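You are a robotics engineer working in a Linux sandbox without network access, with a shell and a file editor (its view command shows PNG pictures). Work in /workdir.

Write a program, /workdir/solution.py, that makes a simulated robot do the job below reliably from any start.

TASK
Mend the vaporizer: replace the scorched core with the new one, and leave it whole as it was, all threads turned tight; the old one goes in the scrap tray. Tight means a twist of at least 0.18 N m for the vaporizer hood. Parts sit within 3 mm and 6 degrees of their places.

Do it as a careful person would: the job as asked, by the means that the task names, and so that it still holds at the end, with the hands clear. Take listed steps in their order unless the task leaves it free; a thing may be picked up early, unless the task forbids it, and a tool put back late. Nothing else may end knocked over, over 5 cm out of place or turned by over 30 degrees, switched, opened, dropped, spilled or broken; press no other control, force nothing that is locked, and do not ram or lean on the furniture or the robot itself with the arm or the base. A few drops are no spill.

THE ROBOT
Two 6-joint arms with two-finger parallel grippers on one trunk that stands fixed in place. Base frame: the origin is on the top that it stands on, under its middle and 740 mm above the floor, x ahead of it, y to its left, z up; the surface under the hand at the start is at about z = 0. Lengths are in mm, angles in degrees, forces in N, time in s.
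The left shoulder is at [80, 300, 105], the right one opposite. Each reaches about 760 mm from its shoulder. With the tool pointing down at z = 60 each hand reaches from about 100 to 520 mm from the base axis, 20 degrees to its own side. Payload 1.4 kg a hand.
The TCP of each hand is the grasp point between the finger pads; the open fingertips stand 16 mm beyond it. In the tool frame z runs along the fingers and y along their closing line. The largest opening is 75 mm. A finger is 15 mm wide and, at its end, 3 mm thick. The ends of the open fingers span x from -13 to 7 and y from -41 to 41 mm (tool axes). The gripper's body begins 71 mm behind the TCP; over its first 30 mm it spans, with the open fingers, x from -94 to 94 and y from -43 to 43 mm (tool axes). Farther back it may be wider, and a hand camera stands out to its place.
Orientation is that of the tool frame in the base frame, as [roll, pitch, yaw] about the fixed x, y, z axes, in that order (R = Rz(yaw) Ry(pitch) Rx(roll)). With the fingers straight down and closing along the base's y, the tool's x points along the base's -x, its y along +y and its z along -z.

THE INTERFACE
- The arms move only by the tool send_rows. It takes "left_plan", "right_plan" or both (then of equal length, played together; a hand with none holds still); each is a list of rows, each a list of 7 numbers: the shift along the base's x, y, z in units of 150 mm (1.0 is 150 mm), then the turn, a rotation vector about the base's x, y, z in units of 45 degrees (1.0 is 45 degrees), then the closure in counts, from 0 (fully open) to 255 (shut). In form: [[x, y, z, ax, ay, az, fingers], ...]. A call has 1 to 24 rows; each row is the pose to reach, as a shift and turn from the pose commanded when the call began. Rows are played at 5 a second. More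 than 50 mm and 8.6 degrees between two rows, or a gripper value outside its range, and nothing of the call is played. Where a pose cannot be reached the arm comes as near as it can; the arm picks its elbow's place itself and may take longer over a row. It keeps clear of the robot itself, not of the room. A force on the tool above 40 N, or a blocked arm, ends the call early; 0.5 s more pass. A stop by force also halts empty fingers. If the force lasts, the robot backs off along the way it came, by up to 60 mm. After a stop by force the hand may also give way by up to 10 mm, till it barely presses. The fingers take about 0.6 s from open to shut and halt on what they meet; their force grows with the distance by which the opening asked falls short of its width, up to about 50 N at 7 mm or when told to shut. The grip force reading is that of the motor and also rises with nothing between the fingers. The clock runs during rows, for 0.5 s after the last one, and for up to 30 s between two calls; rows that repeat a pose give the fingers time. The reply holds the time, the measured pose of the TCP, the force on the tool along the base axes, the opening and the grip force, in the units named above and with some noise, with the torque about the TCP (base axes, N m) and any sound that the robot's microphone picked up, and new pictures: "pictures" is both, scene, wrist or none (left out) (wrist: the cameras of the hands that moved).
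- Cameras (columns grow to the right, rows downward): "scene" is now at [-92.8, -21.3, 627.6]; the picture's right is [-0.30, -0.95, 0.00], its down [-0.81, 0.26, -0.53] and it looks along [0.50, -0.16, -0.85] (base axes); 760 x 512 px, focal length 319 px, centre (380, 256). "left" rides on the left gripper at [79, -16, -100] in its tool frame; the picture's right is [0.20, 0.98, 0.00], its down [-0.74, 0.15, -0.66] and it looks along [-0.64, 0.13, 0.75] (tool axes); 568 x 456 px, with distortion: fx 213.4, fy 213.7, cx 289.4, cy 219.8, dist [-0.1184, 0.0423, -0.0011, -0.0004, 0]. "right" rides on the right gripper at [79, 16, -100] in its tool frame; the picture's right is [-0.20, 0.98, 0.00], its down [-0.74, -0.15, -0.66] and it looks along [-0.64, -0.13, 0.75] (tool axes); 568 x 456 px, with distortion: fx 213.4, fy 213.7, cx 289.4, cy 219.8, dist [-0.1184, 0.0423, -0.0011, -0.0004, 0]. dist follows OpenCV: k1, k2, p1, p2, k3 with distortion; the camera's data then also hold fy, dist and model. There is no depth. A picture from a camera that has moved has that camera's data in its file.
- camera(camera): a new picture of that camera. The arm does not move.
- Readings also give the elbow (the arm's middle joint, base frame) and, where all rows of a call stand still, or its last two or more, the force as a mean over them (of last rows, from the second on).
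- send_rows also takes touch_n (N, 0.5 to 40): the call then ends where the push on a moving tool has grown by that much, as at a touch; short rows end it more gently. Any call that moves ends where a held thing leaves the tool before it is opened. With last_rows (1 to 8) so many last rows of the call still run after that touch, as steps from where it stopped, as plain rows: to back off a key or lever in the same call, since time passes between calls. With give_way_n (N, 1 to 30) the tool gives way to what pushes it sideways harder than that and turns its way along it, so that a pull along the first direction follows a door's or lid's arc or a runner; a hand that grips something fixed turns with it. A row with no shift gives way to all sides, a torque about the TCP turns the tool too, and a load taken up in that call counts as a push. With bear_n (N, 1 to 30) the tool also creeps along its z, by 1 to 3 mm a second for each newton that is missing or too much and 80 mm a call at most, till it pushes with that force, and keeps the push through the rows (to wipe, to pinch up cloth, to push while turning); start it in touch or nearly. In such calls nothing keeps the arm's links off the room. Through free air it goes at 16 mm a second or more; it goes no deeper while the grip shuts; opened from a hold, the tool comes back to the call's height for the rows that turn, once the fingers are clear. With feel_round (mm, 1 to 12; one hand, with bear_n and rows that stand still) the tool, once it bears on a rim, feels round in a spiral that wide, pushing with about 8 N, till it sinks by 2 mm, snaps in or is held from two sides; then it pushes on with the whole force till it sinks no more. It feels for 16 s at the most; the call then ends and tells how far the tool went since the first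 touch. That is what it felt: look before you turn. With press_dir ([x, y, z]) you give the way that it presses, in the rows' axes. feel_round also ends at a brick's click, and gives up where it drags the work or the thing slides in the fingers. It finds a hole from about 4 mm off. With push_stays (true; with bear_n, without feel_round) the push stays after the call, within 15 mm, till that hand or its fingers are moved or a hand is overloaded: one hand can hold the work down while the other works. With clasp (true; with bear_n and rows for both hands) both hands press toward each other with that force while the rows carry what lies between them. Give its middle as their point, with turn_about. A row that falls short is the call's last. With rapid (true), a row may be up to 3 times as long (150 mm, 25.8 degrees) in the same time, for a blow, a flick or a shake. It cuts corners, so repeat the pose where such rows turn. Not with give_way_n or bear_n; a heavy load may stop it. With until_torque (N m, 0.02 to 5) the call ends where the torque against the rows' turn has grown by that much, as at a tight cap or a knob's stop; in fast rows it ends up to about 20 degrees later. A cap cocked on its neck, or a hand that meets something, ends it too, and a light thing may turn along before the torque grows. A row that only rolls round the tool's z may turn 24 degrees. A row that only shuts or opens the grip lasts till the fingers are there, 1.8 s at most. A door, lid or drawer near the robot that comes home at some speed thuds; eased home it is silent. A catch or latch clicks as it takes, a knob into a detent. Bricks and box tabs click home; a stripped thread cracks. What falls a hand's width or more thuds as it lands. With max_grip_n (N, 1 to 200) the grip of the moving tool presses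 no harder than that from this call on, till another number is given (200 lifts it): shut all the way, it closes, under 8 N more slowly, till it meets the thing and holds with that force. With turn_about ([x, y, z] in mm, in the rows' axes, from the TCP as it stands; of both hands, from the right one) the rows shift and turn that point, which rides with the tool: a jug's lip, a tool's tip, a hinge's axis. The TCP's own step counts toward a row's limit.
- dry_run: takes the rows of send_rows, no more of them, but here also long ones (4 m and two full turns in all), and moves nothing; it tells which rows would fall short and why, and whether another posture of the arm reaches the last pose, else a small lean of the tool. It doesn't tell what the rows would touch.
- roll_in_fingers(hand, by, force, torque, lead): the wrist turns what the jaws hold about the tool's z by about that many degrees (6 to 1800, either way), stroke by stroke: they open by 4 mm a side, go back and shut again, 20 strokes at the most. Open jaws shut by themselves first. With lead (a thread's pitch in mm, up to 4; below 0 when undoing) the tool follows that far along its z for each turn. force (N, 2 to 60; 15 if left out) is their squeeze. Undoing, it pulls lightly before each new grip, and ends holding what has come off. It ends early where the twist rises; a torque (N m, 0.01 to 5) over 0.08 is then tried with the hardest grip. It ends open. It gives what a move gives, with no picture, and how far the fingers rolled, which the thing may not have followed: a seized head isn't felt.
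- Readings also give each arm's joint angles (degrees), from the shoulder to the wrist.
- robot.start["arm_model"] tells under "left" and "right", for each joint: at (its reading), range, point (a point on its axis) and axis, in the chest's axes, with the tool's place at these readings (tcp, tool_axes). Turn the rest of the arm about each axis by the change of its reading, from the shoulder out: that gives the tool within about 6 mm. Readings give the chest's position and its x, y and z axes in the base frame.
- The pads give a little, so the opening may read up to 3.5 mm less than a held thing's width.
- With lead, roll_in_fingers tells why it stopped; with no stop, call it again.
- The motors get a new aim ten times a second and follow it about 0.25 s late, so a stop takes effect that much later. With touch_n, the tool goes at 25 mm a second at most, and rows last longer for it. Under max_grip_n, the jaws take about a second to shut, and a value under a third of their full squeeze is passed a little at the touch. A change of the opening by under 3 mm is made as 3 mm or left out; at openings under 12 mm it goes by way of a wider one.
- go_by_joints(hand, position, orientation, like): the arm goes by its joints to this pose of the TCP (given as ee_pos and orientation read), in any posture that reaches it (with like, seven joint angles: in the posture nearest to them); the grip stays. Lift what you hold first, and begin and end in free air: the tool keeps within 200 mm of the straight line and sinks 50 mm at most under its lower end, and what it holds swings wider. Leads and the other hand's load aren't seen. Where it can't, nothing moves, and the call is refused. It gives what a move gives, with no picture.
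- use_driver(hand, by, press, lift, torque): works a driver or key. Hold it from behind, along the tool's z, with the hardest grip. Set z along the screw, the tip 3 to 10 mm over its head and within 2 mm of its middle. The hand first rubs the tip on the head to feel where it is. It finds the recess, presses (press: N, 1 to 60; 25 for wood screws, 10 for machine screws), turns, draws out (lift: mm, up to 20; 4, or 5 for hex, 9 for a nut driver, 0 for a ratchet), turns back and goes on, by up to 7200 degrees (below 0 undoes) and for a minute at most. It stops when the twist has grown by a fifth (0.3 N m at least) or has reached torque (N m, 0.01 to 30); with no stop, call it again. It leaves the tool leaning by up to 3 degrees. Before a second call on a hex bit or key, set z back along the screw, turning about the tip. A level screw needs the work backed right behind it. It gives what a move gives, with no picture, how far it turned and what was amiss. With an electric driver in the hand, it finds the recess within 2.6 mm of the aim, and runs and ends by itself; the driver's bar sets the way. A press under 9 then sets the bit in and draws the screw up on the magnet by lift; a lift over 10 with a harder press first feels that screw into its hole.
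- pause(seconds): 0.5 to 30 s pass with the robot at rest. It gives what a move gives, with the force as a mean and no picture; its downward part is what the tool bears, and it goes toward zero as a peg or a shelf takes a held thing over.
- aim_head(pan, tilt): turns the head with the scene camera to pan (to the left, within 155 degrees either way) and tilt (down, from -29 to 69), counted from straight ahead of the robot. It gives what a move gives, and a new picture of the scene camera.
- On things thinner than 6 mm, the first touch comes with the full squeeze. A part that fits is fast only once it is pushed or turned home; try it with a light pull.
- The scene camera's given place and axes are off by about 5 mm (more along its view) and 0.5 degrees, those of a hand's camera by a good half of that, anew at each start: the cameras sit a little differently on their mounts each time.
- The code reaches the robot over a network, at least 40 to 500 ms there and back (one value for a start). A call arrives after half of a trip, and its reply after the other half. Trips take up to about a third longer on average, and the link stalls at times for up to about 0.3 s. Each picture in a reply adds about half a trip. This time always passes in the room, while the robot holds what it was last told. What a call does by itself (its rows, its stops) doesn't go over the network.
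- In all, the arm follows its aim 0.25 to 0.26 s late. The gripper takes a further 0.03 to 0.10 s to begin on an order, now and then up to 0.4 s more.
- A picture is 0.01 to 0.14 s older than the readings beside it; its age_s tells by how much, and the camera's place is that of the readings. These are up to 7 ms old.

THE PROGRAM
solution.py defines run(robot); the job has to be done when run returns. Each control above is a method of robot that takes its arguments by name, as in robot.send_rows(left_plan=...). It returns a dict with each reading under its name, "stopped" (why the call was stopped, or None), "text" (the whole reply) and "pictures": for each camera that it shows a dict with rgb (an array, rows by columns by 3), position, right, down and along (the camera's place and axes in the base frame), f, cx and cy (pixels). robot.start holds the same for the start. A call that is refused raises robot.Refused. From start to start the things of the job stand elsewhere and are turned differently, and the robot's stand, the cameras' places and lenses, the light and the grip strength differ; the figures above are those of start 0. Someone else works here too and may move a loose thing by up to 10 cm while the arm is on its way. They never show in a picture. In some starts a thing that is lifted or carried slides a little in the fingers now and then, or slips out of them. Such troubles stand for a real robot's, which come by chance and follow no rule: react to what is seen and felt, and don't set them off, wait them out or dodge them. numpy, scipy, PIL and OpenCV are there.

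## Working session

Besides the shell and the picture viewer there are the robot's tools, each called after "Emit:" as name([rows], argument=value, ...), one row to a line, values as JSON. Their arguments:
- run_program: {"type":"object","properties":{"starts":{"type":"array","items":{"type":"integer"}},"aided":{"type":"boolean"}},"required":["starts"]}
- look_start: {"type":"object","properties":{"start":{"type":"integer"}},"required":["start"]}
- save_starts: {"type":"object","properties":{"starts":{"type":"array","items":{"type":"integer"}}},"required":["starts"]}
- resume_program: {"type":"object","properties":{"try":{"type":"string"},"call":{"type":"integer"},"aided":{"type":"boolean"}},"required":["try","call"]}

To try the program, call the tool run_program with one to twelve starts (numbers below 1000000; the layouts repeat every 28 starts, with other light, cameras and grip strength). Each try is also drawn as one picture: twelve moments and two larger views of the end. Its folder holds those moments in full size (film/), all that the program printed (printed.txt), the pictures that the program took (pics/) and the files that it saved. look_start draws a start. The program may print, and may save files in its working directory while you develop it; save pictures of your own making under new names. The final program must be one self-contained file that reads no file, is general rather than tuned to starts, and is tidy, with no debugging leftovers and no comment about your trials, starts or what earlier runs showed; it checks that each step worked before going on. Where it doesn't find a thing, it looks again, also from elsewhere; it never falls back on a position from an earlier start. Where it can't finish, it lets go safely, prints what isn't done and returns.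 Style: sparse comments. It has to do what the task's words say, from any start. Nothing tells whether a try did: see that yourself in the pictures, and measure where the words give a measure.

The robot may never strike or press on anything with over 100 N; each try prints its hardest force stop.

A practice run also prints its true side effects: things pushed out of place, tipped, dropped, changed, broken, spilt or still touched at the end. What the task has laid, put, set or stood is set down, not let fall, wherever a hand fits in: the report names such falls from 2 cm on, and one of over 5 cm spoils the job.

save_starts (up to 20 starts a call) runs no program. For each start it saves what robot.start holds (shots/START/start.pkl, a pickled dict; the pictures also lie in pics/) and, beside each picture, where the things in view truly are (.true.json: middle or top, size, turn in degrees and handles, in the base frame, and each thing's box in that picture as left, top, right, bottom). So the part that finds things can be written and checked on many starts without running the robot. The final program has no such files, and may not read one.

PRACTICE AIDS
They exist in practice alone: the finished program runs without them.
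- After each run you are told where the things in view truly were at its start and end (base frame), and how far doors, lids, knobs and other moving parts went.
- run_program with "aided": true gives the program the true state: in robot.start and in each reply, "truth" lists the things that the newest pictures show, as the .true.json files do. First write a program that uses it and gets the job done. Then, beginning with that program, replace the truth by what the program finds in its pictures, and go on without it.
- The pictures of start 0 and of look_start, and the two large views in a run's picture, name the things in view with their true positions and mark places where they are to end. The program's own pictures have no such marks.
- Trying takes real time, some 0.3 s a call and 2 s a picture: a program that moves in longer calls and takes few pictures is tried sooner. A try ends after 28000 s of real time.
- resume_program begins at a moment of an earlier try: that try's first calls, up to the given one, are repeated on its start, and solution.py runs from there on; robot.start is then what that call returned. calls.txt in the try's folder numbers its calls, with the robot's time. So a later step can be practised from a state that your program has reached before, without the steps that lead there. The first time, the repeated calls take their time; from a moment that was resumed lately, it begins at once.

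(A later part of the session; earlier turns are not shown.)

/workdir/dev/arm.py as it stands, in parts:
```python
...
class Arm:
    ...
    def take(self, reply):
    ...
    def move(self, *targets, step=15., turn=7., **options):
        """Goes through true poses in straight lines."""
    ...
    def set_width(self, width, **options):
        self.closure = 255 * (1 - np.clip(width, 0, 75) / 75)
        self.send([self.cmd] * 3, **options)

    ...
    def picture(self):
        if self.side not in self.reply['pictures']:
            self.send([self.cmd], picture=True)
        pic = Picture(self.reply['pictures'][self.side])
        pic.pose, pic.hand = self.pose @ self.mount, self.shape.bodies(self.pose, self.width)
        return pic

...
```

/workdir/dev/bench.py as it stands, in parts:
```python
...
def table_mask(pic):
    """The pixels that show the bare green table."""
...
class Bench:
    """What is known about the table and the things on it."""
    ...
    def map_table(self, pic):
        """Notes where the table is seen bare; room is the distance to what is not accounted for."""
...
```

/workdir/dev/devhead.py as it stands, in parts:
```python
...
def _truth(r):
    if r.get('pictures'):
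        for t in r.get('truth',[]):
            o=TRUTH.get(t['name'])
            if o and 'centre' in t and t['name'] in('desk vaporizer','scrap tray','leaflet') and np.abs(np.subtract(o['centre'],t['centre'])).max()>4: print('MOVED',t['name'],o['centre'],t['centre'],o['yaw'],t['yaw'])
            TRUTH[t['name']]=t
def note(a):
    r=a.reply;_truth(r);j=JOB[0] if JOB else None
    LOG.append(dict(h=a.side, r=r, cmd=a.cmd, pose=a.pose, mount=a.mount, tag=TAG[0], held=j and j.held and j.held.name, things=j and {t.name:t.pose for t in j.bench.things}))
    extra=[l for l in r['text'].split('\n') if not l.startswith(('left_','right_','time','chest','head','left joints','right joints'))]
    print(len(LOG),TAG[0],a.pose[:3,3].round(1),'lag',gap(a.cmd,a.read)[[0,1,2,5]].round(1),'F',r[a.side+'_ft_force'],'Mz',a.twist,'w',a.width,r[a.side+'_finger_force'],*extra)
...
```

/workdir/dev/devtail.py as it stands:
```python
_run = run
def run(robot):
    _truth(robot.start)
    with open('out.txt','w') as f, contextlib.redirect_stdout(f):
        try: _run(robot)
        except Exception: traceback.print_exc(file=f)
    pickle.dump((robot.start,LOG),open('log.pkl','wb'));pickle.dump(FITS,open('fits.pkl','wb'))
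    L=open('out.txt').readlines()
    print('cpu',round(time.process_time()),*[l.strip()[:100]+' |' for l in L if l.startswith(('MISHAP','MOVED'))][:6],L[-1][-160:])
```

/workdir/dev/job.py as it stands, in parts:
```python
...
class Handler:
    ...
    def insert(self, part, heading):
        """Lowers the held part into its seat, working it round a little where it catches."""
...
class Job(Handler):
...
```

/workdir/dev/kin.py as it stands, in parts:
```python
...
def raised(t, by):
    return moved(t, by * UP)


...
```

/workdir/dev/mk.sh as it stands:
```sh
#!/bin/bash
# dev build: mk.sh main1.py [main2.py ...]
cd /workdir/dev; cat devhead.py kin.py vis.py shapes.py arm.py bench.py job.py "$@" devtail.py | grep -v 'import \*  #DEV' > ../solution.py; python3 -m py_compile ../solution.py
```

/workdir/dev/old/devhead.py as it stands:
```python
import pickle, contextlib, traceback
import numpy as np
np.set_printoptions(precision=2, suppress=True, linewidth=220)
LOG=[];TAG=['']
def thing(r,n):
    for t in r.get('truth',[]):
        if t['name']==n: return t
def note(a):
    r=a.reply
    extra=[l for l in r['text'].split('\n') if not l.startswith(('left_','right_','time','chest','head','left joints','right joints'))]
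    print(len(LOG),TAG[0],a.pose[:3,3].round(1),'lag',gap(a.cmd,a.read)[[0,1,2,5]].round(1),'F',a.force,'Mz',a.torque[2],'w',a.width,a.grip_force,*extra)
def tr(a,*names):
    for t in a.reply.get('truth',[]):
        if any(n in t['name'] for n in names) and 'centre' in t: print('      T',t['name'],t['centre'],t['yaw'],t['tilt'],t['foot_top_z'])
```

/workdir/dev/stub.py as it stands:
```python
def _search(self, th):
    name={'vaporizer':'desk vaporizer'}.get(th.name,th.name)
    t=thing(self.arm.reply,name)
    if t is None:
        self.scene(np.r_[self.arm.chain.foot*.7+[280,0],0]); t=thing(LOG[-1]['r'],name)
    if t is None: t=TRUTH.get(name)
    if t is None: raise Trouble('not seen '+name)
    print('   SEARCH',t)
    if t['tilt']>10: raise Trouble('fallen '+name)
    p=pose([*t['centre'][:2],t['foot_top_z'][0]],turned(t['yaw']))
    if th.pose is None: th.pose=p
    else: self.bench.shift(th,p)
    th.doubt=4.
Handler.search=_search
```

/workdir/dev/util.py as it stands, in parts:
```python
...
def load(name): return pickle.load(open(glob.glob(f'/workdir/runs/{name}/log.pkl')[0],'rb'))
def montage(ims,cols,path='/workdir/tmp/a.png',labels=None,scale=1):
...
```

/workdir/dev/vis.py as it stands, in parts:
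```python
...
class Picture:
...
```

```bash
cd /workdir; cut -c1-170 runs/011_start8/out.txt | (head -28; echo ...); tail -n 88 runs/011_start8/out.txt | cut -c1-170 | head -68; tail -12 runs/011_start0/out.txt | head -0; grep -B8 -A3 MISHAP runs/011_start0/out.txt | cut -c1-170
```

```text
   SEARCH {'name': 'desk vaporizer', 'centre': [281.0, -132.0, 38.0], 'size': [140.0, 130.0, 76.0], 'yaw': -93.0, 'tilt': 0, 'foot_top_z': [0.0, 76.0]}
   mount 0.8098159509202454 [ 79.08  13.84 -97.21]
   travel 1.1 clear 51.0 rows 17
1  [ 250.4 -156.7  245.8] lag [-0.7 -0.9  0.8 -0.2] F [-0.3, -0.7, 0.9] Mz 0.01 w 75.0 0.1
   sight 0.77 [ 1.55  1.35 -1.86  0.35  0.2  -0.56] sd [12.42 11.72  8.85  1.82  2.    3.42]
   travel 0.7 clear 35.7 rows 10
2  [ 270.6 -165.   233.5] lag [ 1.5 -0.1  4.2 -0.3] F [0.8, 0.9, 1.3] Mz -0.02 w 75.0 0.1
   sight 0.89 [-1.92  1.93 -0.23  0.04  0.07  0.55] sd [1.9  2.26 1.3  0.52 0.48 0.53]
   travel 1.1 clear 36.0 rows 15
3  [ 247.4 -132.9  232.8] lag [-0.9  0.1  3.2  0.1] F [0.7, 1.0, 0.8] Mz 0.01 w 75.0 0.1
   sight 0.91 [-0.69  1.6   0.11  0.34  0.17 -0.03] sd [1.75 1.45 0.89 0.34 0.42 0.46]
   SEARCH {'name': 'new core', 'centre': [404.0, -218.0, 20.0], 'size': [37.0, 37.0, 41.0], 'yaw': -66.0, 'tilt': 0, 'foot_top_z': [0.0, 41.0]}
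   SEARCH {'name': 'scrap tray', 'centre': [457.0, -376.0, 11.0], 'size': [130.0, 100.0, 22.0], 'yaw': -104.0, 'tilt': 0, 'foot_top_z': [0.0, 22.0]}
4 scene
   travel 1.1 clear 27.4 rows 10
5 hood>table [ 278.5 -133.1  231.7] lag [ 1.1  0.5  4.5 -0.1] F [0.6, -0.1, -0.1] Mz -0.04 w 75.0 0.2
   sight 0.89 [-0.45 -0.12 -0.59 -0.06  0.15  0.06] sd [0.96 0.91 1.39 0.24 0.28 0.45]
   fit vaporizer hood 0.71 [ 281.1 -132.   109.6] tilt 0.3 moved [ 0.1 -0.3 -0.4] ERR [ 0.1  0.  -0.4] ttilt 0
   plan vaporizer hood 3.0 (20, np.float64(37.0), np.float64(75.0), array([148.,  22.,   0.]))
6 hood>table [ 278.3 -134.3  148.3] lag [-0.2  1.5 -0.1  0.1] F [1.3, 0.8, 0.7] Mz 0.0 w 75.0 0.1
7 hood>table [ 278.6 -134.   140.8] lag [ 0.6  0.9  2.3 -0.3] F [0.0, 0.6, 1.4] Mz 0.03 w 75.0 0.1
8 hood>table [ 278.7 -134.1  140.8] lag [ 0.7  0.8  2.3 -0.3] F [1.1, 0.3, 0.0] Mz -0.06 w 75.0 0.0
9 hood>table [ 277.4 -134.5  137.2] lag [ 0.6 -0.2  0.1 -0.3] F [1.3, 0.2, 0.8] Mz -0.05 w 75.0 0.0
   sweep [np.float64(-65.06653485227395), np.float64(64.93346514772605)]
10 hood>table [ 276.9 -130.3  139.5] lag [-1.7 -1.3 -0.2  0.2] F [-1.1, -1.8, -1.3] Mz 0.01 w 75.0 0.0
   sight 0.66 [-0.91  0.55 -0.28 -0.23  0.42 -0.09] sd [1.25 1.18 0.92 0.26 0.31 0.45]
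   fit vaporizer hood 0.69 [ 281.4 -130.8  110.5] tilt 0.4 moved [-0.5 -0.2  0.9] ERR [0.4 1.2 0.5] ttilt 0
11 hood>table [ 278.9 -129.4  139.8] lag [-1.2 -0.8 -0.1  0. ] F [1.3, 0.2, -0.8] Mz -0.04 w 53.4 49.8
...
   fit vaporizer hood 0.64 [ 278.9 -133.3  195.5] tilt 1.2 moved [-0.5  0.7  0.3] ERR [0.9 1.7 0.5] ttilt 2
   travel 5.7 clear 19.3 rows 18
50 hood>table [150.1  15.3 109.4] lag [ 2.1 -3.7 -2.3 -0.4] F [0.4, 1.8, -1.2] Mz -0.06 w 52.8 32.8
   fit vaporizer hood 0.53 [150.6  17.5  80.9] tilt 0.7 moved [ 0. -0.  0.] ERR [-0.4  3.5  4.9] ttilt 2
51 hood>table [147.7  16.1  82.4] lag [ 1.  -3.   1.4 -0. ] F [-0.2, -0.4, 0.0] Mz 0.02 w 52.8 32.4
52 hood>table [147.4  15.8  81.2] lag [ 2.2 -3.6 12.3 -0.2] F [0.5, -1.3, 8.2] Mz 0.01 w 52.8 31.8
53 hood>table [148.   15.6  82.2] lag [ 1.1 -0.3  0.9 -0.1] F [-0.5, 0.8, -0.7] Mz -0.01 w 52.8 32.2
54 hood>table [147.9  15.6  82.1] lag [ 0.9 -0.3  0.8 -0.1] F [0.1, 0.1, -0.4] Mz -0.01 w 73.8 0.1
55 hood>table [148.1  16.4 132.8] lag [ 0.9 -0.3 -3.2  0.1] F [0.5, 0.9, -0.6] Mz 0.03 w 73.8 0.0
   travel 4.0 clear 16.3 rows 2
56 hood>table [145.8  14.1 173.8] lag [-1.  -1.8  0.   0.1] F [0.0, -2.4, -1.8] Mz -0.02 w 73.8 0.0
   fit vaporizer hood 0.57 [149.3  17.4  50.1] tilt 0.7 moved [ 1.4 -0.6 -2.7] ERR [-1.7  6.4  2.1] ttilt 0
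   travel 6.0 clear 15.5 rows 12
57 chamber>table [ 282.4 -133.   171.3] lag [ 1.9 -1.1 -0.1 -0.3] F [1.7, 1.1, 1.7] Mz -0.02 w 73.8 0.1
   sight 0.65 [-0.51 -0.01  0.26  0.06  0.03  0.06] sd [0.92 0.88 0.54 0.19 0.19 0.45]
   fit herb chamber 0.77 [ 282.3 -130.8  113.4] tilt 1.3 moved [-0.5 -1.3 -0.6] ERR [ 2.3  3.2 -0.6] ttilt 0
   plan herb chamber 3.3 (15, np.float64(37.0), np.float64(-39.0), array([ 252., -458.,    0.]))
58 chamber>table [ 282.1 -133.7  170.7] lag [ 1.4 -1.7 -0.5 -0.3] F [0.8, 0.4, 1.1] Mz 0.04 w 57.0 0.1
59 chamber>table [ 280.8 -133.   131.1] lag [ 1.6 -0.3 -0.6  0. ] F [1.6, 1.1, 1.5] Mz 0.02 w 57.0 0.1
60 chamber>table [ 280.6 -132.9  121.1] lag [ 1.5 -0.3 -0.5 -0.3] F [0.3, 0.3, 0.7] Mz 0.04 w 57.0 0.2
61 chamber>table [ 279.4 -132.7  120.8] lag [ 0.3 -0.1 -0.8 -0.1] F [0.3, -1.1, -1.0] Mz 0.01 w 36.0 21.5
62 chamber>table [ 278.7 -133.7  137.3] lag [-1.1 -2.2 -4.1 -0.3] F [-1.4, -1.1, -2.3] Mz 0.02 w 36.0 21.1
   sight 0.66 [-0.34 -0.26  0.02  0.09  0.17 -0.05] sd [0.79 0.77 0.52 0.18 0.18 0.42]
   fit herb chamber 0.84 [ 280.6 -132.2  131.2] tilt 0.6 moved [-1.1 -0.7  1.3] ERR [1.6 2.8 0.2] ttilt 0
   travel 2.0 clear 21.7 rows 24
63 chamber>table [ 250.7 -456.5   55.8] lag [ 0.6 -0.2 -2.1  0. ] F [2.5, -2.3, 0.4] Mz -0.01 w 36.0 21.8
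64 chamber>table [ 250.6 -456.5   55.7] lag [ 0.5 -0.2 -2.2  0. ] F [0.4, -1.3, -0.2] Mz 0.01 w 36.0 21.6
   fit herb chamber 0.91 [ 252.2 -457.6   49.6] tilt 0.6 moved [-0.   0.1  0. ] ERR [-0.8 -3.6  0.6] ttilt 2
65 chamber>table [ 249.5 -456.7   30.1] lag [-0.2 -0.9  1.9  0.1] F [-0.4, -0.3, 0.3] Mz 0.01 w 36.0 21.4
66 chamber>table [ 249.1 -456.2   23.8] lag [-1.1 -1.2  7.5 -0.1] F [-0.4, 0.1, 7.5] Mz -0.01 w 36.0 21.3
67 chamber>table [ 249.  -456.5   24.2] lag [-0.2 -0.4  0.4 -0.1] F [0.5, 0.9, 1.9] Mz -0.01 w 36.0 21.7
68 chamber>table [ 249.  -456.5   24.2] lag [-0.1 -0.3  0.4 -0.1] F [0.0, 0.5, -0.5] Mz -0.05 w 57.0 0.0
69 chamber>table [ 249.5 -457.    71.9] lag [-1.1  0.3 -1.6 -0.2] F [0.4, -0.2, -0.7] Mz -0.01 w 57.0 0.1
70 chamber>table [ 249.5 -457.    71.9] lag [-1.1  0.3 -1.6 -0.2] F [0.2, 1.0, -0.6] Mz -0.02 w 57.0 0.1
   fit herb chamber 0.72 [ 250.6 -458.2   17.8] tilt 0.2 moved [-0.1 -0.8  0.1] ERR [-2.4 -5.2  0.8] ttilt 0
   travel 4.2 clear 11.7 rows 23
71 ring>table [ 280.8 -130.7  127.9] lag [ 1.2  0.5  0.7 -0.3] F [1.6, 2.2, 0.8] Mz -0.01 w 57.0 0.0
   sight 0.71 [-0.01 -1.02  0.07  0.1   0.11 -0.18] sd [0.88 0.87 0.56 0.18 0.18 0.42]
   fit seal ring 0.86 [ 282.1 -131.4   92.2] tilt 1.3 moved [-0.8 -1.2  0.2] ERR [2.1 1.6 0.2] ttilt 0
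   plan seal ring 5.7 (10, np.float64(37.0), np.float64(-64.0), array([ 172., -530.,    0.]))
72 ring>table [ 281.  -132.6  117.6] lag [-0.8  0.5  0.9  0.1] F [-2.6, -1.2, -1.2] Mz -0.02 w 57.0 0.2
73 ring>table [ 281.1 -133.3  107. ] lag [ 1.4 -0.3  1.3  0.3] F [-0.1, 1.1, 0.4] Mz 0.04 w 57.0 0.2
74 ring>table [ 279.9 -131.8  106.8] lag [ 1.   0.   1.2 -0.1] F [1.0, 1.3, 0.6] Mz -0.01 w 57.0 0.0
75 ring>table [ 280.  -131.8  106.9] lag [ 1.   0.2  1.2 -0.1] F [0.5, 0.3, 0.7] Mz -0.01 w 36.0 8.7
76 ring>table [ 279.9 -131.9  132.7] lag [-0.4 -1.2 -4.8 -0.1] F [-0.3, -0.4, 0.2] Mz 0.02 w 34.2 1.2
   sight 0.71 [-0.56  1.15  0.05  0.07  0.06  0.23] sd [0.75 0.74 0.51 0.19 0.18 0.41]
   fit seal ring 0.72 [ 281.4 -130.7  116.9] tilt 2.7 moved [-0.1  0.2 -1.1] ERR [0.4 3.3 0.9] ttilt 1
   travel 2.5 clear 18.9 rows 27
77 ring>table [ 329.9 -285.1  222.6] lag [0. 0. 0. 0.] F [0.8, 0.3, 0.4] Mz -0.02 w 34.2 0.0 heard: thud stopped in row 10 (right hand): the held thing left the tool; the
MISHAP stopped in row 10 (right hand): the held thing left the tool; the commanded pose is now the measured one
78 ring>table [ 329.9 -285.   222.6] lag [0.  0.1 0.  0. ] F [0.2, -0.8, -0.4] Mz -0.03 w 60.0 0.0
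79 ring>table [ 330.3 -285.4  252.3] lag [-0.4 -0.3 -1.   0. ] F [-0.5, 0.6, -2.4] Mz -0.02 w 60.0 0.0
80 scene
   SEARCH {'name': 'seal ring', 'centre': [281.0, -134.0, 116.0], 'size': [37.0, 37.0, 10.0], 'yaw': -93.0, 'tilt': 1, 'foot_top_z': [110.0, 121.0]}
   travel 1.6 clear 18.9 rows 12
81 ring>table [ 278.3 -135.3  149.9] lag [ 0.3  0.7 -0.3  0.1] F [1.0, 1.0, 1.8] Mz -0.02 w 60.0 0.1
   sight 0.69 [ 0.3  -0.68  0.   -0.    0.03 -0.1 ] sd [0.85 0.84 0.53 0.16 0.17 0.42]
   fit seal ring 0.05 [ 275.2 -131.2  114.3] tilt 0.4 moved [-5.8  2.8 -0.7]
82 scene
   SEARCH {'name': 'seal ring', 'centre': [281.0, -134.0, 116.0], 'size': [37.0, 37.0, 10.0], 'yaw': -93.0, 'tilt': 1, 'foot_top_z': [110.0, 121.0]}
   sight 0.69 [ 0.03 -0.06  0.01  0.03  0.04 -0.02] sd [0.56 0.56 0.33 0.15 0.15 0.4 ]
   fit seal ring 0.05 [ 275.2 -131.1  114.3] tilt 0.4 moved [-5.8  2.9 -0.7]
83 scene
   SEARCH {'name': 'seal ring', 'centre': [281.0, -134.0, 116.0], 'size': [37.0, 37.0, 10.0], 'yaw': -93.0, 'tilt': 1, 'foot_top_z': [110.0, 121.0]}
   sight 0.69 [ 0.01 -0.01  0.01  0.03  0.03 -0.  ] sd [0.56 0.56 0.27 0.14 0.14 0.4 ]
   fit seal ring 0.05 [ 274.1 -130.3  114.6] tilt 1.4 moved [-6.9  3.7 -0.4]
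84 scene
   SEARCH {'name': 'seal ring', 'centre': [281.0, -134.0, 116.0], 'size': [37.0, 37.0, 10.0], 'yaw': -93.0, 'tilt': 1, 'foot_top_z': [110.0, 121.0]}
   fit seal ring 0.91 [ 276.2 -107.3   92.1] tilt 0.5 moved [-0.2 -1.   0.1] ERR [-1.8 -0.3  0.1] ttilt 0
   plan seal ring 6.3 (10, np.float64(62.0), np.float64(-49.0), array([ 228., -490.,    0.]))
   travel 3.0 clear 14.5 rows 13
69 ring>table [ 274.2 -110.4  129.4] lag [-1.2 -0.6  1.8 -0.2] F [-0.8, 0.2, 1.2] Mz -0.01 w 57.4 0.1
70 ring>table [ 274.1 -109.3  114.9] lag [-0.5  0.   2.6 -0.2] F [-0.3, -0.4, 1.1] Mz 0.0 w 57.4 0.0
71 ring>table [ 274.3 -109.7  104.8] lag [-0.8  0.3  2.4 -0.1] F [-1.4, -0.5, -0.3] Mz -0.03 w 57.4 0.0
72 ring>table [ 274.3 -109.6  104. ] lag [-1.   0.6  1.6 -0.1] F [-0.4, -1.6, -0.2] Mz -0.02 w 35.6 10.4
73 ring>table [ 274.3 -109.9  126.9] lag [0. 0. 0. 0.] F [0.4, 0.1, -0.9] Mz 0.03 w 33.6 0.6 stopped in row 6 (right hand): the held thing left the tool; the commanded po
MISHAP stopped in row 6 (right hand): the held thing left the tool; the commanded pose is now the measured one
74 ring>table [ 273.7 -109.9  126.8] lag [-0.7  0.1 -0.2  0. ] F [-1.2, -0.5, -0.2] Mz 0.03 w 59.6 0.1
75 ring>table [ 273.  -111.1  156.4] lag [-2.1 -1.3 -1.   0.2] F [-1.4, -0.4, -1.4] Mz 0.02 w 59.6 0.1
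   SEARCH {'name': 'seal ring', 'centre': [275.0, -109.0, 103.0], 'size': [37.0, 37.0, 10.0], 'yaw': -176.0, 'tilt': 41, 'foot_top_z': [82.0, 123.0]}
```

```bash
cd /workdir/dev && python3 - <<'E'
s=open('devhead.py').read()
s=s.replace("things=j and {t.name:t.pose for t in j.bench.things}))","things=j and {t.name:t.pose for t in j.bench.things},snap=j and snap(j)))")
s+='''def snap(j):
    return zlib.compress(pickle.dumps(([{k:v for k,v in a.__dict__.items() if k not in('robot','chain','shape','reply')} for a in j.arms],j.arms.index(j.arm),j.held and j.held.name,j.in_hand,{t.name:(t.pose,t.carrier and t.carrier.name,t.doubt) for t in j.bench.things},j.bench.bare,j.bench.room.astype(np.int16))))
def restore(robot,run,call):
    start,L=pickle.load(open(f'/workdir/runs/{run}/log.pkl','rb'));l=L[call-1]
    class R: pass
    r=R();r.start=start;j=Job(r);j.robot=robot;JOB.append(j);by={t.name:t for t in j.bench.things};by[None]=None
    for x in [dict(r=start)]+L[:call]: _truth(x['r'])
    if l.get('snap'):
        arms,k,held,j.in_hand,things,j.bench.bare,room=pickle.loads(zlib.decompress(l['snap']));j.bench.room=room*1.
        for a,d in zip(j.arms,arms): a.__dict__.update(d)
        j.arm,j.held=j.arms[k],by[held]
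        for n,(p,c,d) in things.items(): by[n].pose,by[n].carrier,by[n].doubt=p,by[c],d
    for a in j.arms: a.robot=robot;a.reply=l['r']
    return j,l
'''
open('devhead.py','w').write(s)
open('x7.py','w').write('''
def run(robot):
    j,l=restore(robot,'011_start8',75);a=j.arm;a.take(l['r']);a.cmd=l['cmd'];a.mount=l['mount']
    a.set_width(28);a.move(raised(a.pose,30),step=5,picture=True);tr(a,'ring','scor')
    for w in (24,20,24,28,31,34,30,33,29,32): a.set_width(w);print('   asked',w)
    a.picture();tr(a,'ring')
    for f in (2,3,5,8,5,3,2,1.5,1): a.set_width(0,max_grip_n=f);print('   force',f)
    a.picture();tr(a,'ring')
''')
E
./mk.sh stub.py x7.py; sed -i '1i def tr(a,*names):\n    for t in a.reply.get("truth",[]):\n        if any(n in t["name"] for n in names) and "centre" in t: print("      T",t["name"],t["centre"],t["yaw"],t["tilt"],t["foot_top_z"])' devhead.py; ./mk.sh stub.py x7.py
cd /workdir; python3 -c "
import sys;sys.path.insert(0,'dev')
from util import *
from bench import *
ims=[]
for run in('011_start8','011_start0'):
  s,L=load(run);b=Bench()
  P=[Picture(s['pictures'][k]) for k in('scene','right')]
  for l in L[:5]:
    if l['h']=='scene':P.append(Picture(l['r']['pictures']['scene']))
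    elif l['r']['pictures']: p=Picture(l['r']['pictures']['right']);p.pose=l['pose']@l['mount'];P.append(p)
  for p in P:b.map_table(p)
  for p in (P[5],P[4]):
    im=p.rgb.astype(np.uint8);im[table_mask(p),2]=255;ims.append(cv2.resize(im,None,fx=.7,fy=.7,interpolation=cv2.INTER_AREA))
  ims.append(cv2.resize((b.bare[::-1,::-1]*255).astype(np.uint8),None,fx=2.5,fy=2.5,interpolation=0))
montage(ims,3)
"
```

```text
(no output)
```

View /workdir/tmp/a.png

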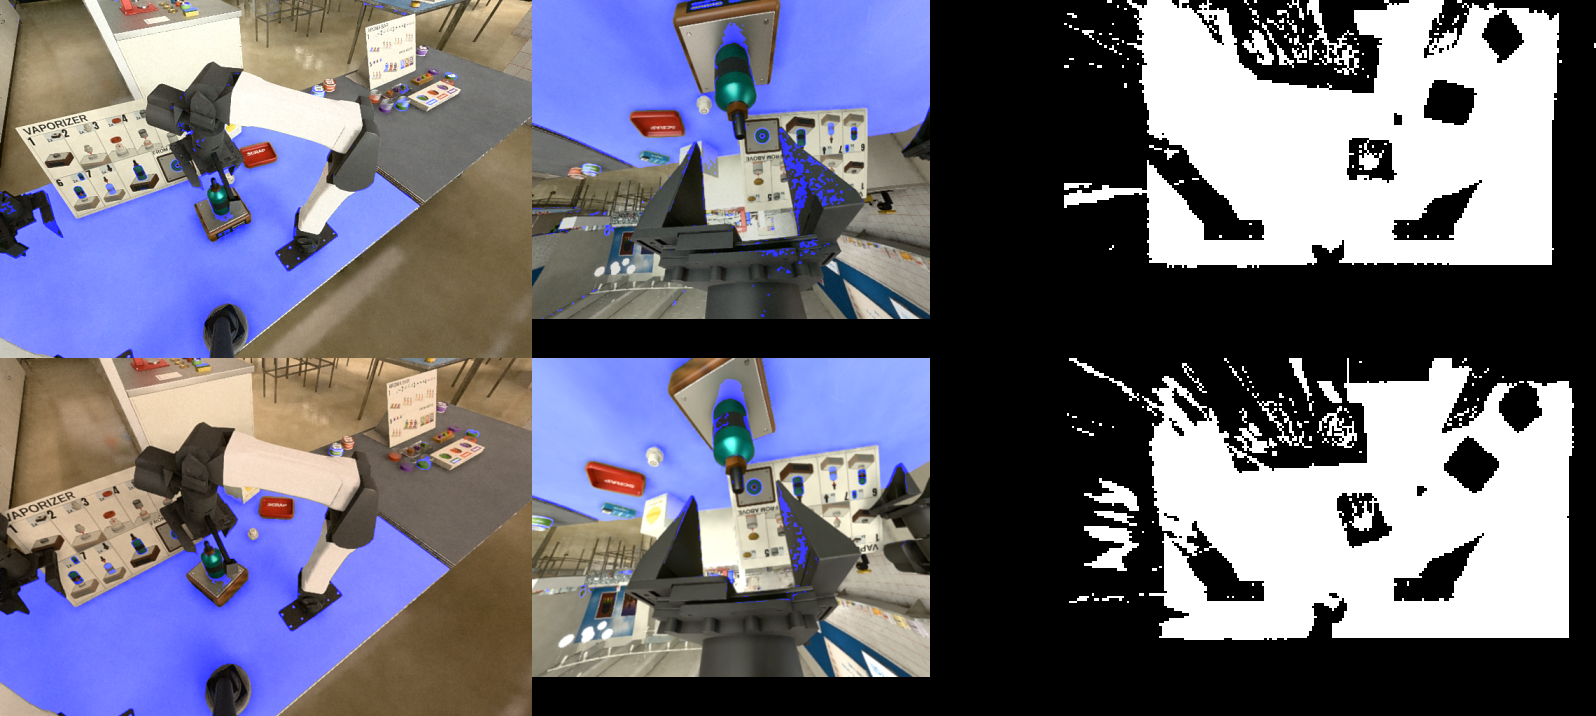

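Emit:
resume_program(try="011_start8", call=75, aided=true)

```text
start 8: the program ran to its end; ended at 213 s after 2 calls; force stops 0; side effects: vape seal is still touched; picture: runs/012_start8/film.png
truly, at the start (base frame, mm): desk vaporizer middle [281.0, -132.0, 38.0], turned -93.0 degrees; new core middle [404.0, -218.0, 20.0], turned -66.0 degrees; mouthpiece middle [281.0, -132.0, 173.0], turned -93.0 degrees; vaporizer hood middle [281.0, -132.0, 110.0], turned -93.0 degrees; scrap tray inside top [457.0, -376.0, 4.0], turned -104.0 degrees; scrap tray middle [457.0, -376.0, 11.0], turned -104.0 degrees; tissue box middle [670.0, -330.0, 63.0], turned -71.0 degrees; leaflet middle [610.0, 51.0, 133.0], turned -97.0 degrees; vape box middle [670.0, -540.0, 11.0], turned -56.0 degrees
truly, at the end (base frame, mm): desk vaporizer middle [281.0, -132.0, 38.0], turned -93.0 degrees; new core middle [404.0, -218.0, 20.0], turned -66.0 degrees; seal ring middle [280.0, -133.0, 119.0], turned -94.0 degrees; mouthpiece middle [151.0, 11.0, 111.0], turned -35.0 degrees; vaporizer hood middle [151.0, 11.0, 48.0], turned -27.0 degrees; scorched core middle [281.0, -132.0, 85.0], turned -106.0 degrees; scrap tray inside top [457.0, -376.0, 4.0], turned -104.0 degrees; leaflet middle [610.0, 51.0, 133.0], turned -97.0 degrees; scrap tray middle [457.0, -376.0, 11.0], turned -104.0 degrees; tissue box middle [670.0, -330.0, 63.0], turned -71.0 degrees
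cpu 0 <run_path>.Mishap: stopped in row 8 (right hand): the held thing left the tool; the commanded pose is now the measured one
```

```bash
cd /workdir; sed -E 's/lag.*Mz//' runs/012_start8/out.txt | cut -c1-150 | paste -sd' ' | fold -w 4000
```

```text
1  [ 278.3 -133.4  103.8]  -0.03 w 35.1 47.4 2  [ 277.8 -133.4  132.8]  -0.01 w 27.6 3.0 stopped in row 8 (right hand): the held thing left the tool; the commanded pose is now the measured one Traceback (most recent call last):   File "solution.py", line 1279, in run     try: _run(robot)          ~~~~^^^^^^^   File "solution.py", line 1270, in run     a.set_width(28);a.move(raised(a.pose,30),step=5,picture=True);tr(a,'ring','scor')                     ~~~~~~^^^^^^^^^^^^^^^^^^^^^^^^^^^^^^^^^^^^^^^   File "solution.py", line 620, in move     return self.drive(path[1:], **options)            ~~~~~~~~~~^^^^^^^^^^^^^^^^^^^^^   File "solution.py", line 610, in drive     return self.send(commands[1:] + commands[-1:] * rest, **options)            ~~~~~~~~~^^^^^^^^^^^^^^^^^^^^^^^^^^^^^^^^^^^^^^^^^^^^^^^^   File "solution.py", line 598, in send     raise Mishap(reply['stopped']) <run_path>.Mishap: stopped in row 8 (right hand): the held thing left the tool; the commanded pose is now the measured one
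```

```bash
cd /workdir/dev && cat > x7.py <<'E'
def run(robot):
    j,l=restore(robot,'011_start8',75);a=j.arm;a.take(l['r']);a.cmd=l['cmd'];a.mount=l['mount']
    a.set_width(50);a.set_width(0,max_grip_n=2.5);a.move(raised(a.pose,30),step=5,picture=True);tr(a,'ring','scor')
    for f in (2.5,3,5,8,5,3,2,1.5,2,3): a.set_width(0,max_grip_n=f);print('   force',f)
    for w in (24,20,24,28,31,28,33,29,32,28,34): a.set_width(w,max_grip_n=200);print('   asked',w)
    a.picture();tr(a,'ring')
E
./mk.sh stub.py x7.py
```

```text
(no output)
```

Emit:
resume_program(try="011_start8", call=75, aided=true)

```text
start 8: the program ran to its end; ended at 215 s after 3 calls; force stops 0; side effects: none; picture: runs/013_start8/film.png
truly, at the start (base frame, mm): desk vaporizer middle [281.0, -132.0, 38.0], turned -93.0 degrees; new core middle [404.0, -218.0, 20.0], turned -66.0 degrees; mouthpiece middle [281.0, -132.0, 173.0], turned -93.0 degrees; vaporizer hood middle [281.0, -132.0, 110.0], turned -93.0 degrees; scrap tray inside top [457.0, -376.0, 4.0], turned -104.0 degrees; scrap tray middle [457.0, -376.0, 11.0], turned -104.0 degrees; tissue box middle [670.0, -330.0, 63.0], turned -71.0 degrees; leaflet middle [610.0, 51.0, 133.0], turned -97.0 degrees; vape box middle [670.0, -540.0, 11.0], turned -56.0 degrees
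truly, at the end (base frame, mm): desk vaporizer middle [281.0, -132.0, 38.0], turned -93.0 degrees; new core middle [404.0, -218.0, 20.0], turned -66.0 degrees; seal ring middle [281.0, -134.0, 103.0], turned -94.0 degrees; mouthpiece middle [151.0, 11.0, 111.0], turned -35.0 degrees; vaporizer hood middle [151.0, 11.0, 48.0], turned -27.0 degrees; scorched core middle [281.0, -133.0, 85.0], turned -94.0 degrees; scrap tray inside top [457.0, -376.0, 4.0], turned -104.0 degrees; leaflet middle [610.0, 51.0, 133.0], turned -97.0 degrees; scrap tray middle [457.0, -376.0, 11.0], turned -104.0 degrees; tissue box middle [670.0, -330.0, 63.0], turned -71.0 degrees
cpu 0 <run_path>.Mishap: stopped in row 8 (right hand): the held thing left the tool; the commanded pose is now the measured one
```

```bash
cd /workdir; sed -E 's/\[.*lag.*Mz \S+//' runs/013_start8/out.txt | cut -c1-150 | paste -sd' ' | fold -w 4000
```

```text
1   w 49.8 0.1 2   w 36.0 4.6 3   w 22.2 0.0 stopped in row 8 (right hand): the held thing left the tool; the commanded pose is now the measured one Traceback (most recent call last):   File "solution.py", line 1277, in run     try: _run(robot)          ~~~~^^^^^^^   File "solution.py", line 1269, in run     a.set_width(50);a.set_width(0,max_grip_n=2.5);a.move(raised(a.pose,30),step=5,picture=True);tr(a,'ring','scor')                                                   ~~~~~~^^^^^^^^^^^^^^^^^^^^^^^^^^^^^^^^^^^^^^^   File "solution.py", line 620, in move     return self.drive(path[1:], **options)            ~~~~~~~~~~^^^^^^^^^^^^^^^^^^^^^   File "solution.py", line 610, in drive     return self.send(commands[1:] + commands[-1:] * rest, **options)            ~~~~~~~~~^^^^^^^^^^^^^^^^^^^^^^^^^^^^^^^^^^^^^^^^^^^^^^^^   File "solution.py", line 598, in send     raise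 Mishap(reply['stopped']) <run_path>.Mishap: stopped in row 8 (right hand): the held thing left the tool; the commanded pose is now the measured one
```

```bash
cd /workdir; ls; ls dev runs; wc -l dev/*.py; cat dev/mk.sh
```

```text
__pycache__
dev
pics
runs
shots
solution.py
start0
tmp
dev:
arm.py
bench.py
bundle.py
devhead.py
devtail.py
fake.py
job.py
kin.py
mk.sh
old
shapes.py
stub.py
util.py
vis.py
x1.py
x2.py
x3.py
x4.py
x5.py
x6.py
x7.py
xarm.py
xlib.py

runs:
003_start0
004_start0
004_start20
004_start8
005_start0
006_start8
007_start8
008_start8
009_start8
010_start0
010_start20
010_start8
011_start0
011_start8
012_start8
013_start8
  170 dev/arm.py
  128 dev/bench.py
   44 dev/bundle.py
   41 dev/devhead.py
    9 dev/devtail.py
   16 dev/fake.py
  449 dev/job.py
  123 dev/kin.py
   54 dev/shapes.py
   14 dev/stub.py
   36 dev/util.py
  292 dev/vis.py
   26 dev/x1.py
   10 dev/x2.py
   45 dev/x3.py
   41 dev/x4.py
   35 dev/x5.py
   24 dev/x6.py
    6 dev/x7.py
   45 dev/xarm.py
    6 dev/xlib.py
 1614 total
#!/bin/bash
# dev build: mk.sh main1.py [main2.py ...]
cd /workdir/dev; cat devhead.py kin.py vis.py shapes.py arm.py bench.py job.py "$@" devtail.py | grep -v 'import \*  #DEV' > ../solution.py; python3 -m py_compile ../solution.py
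```

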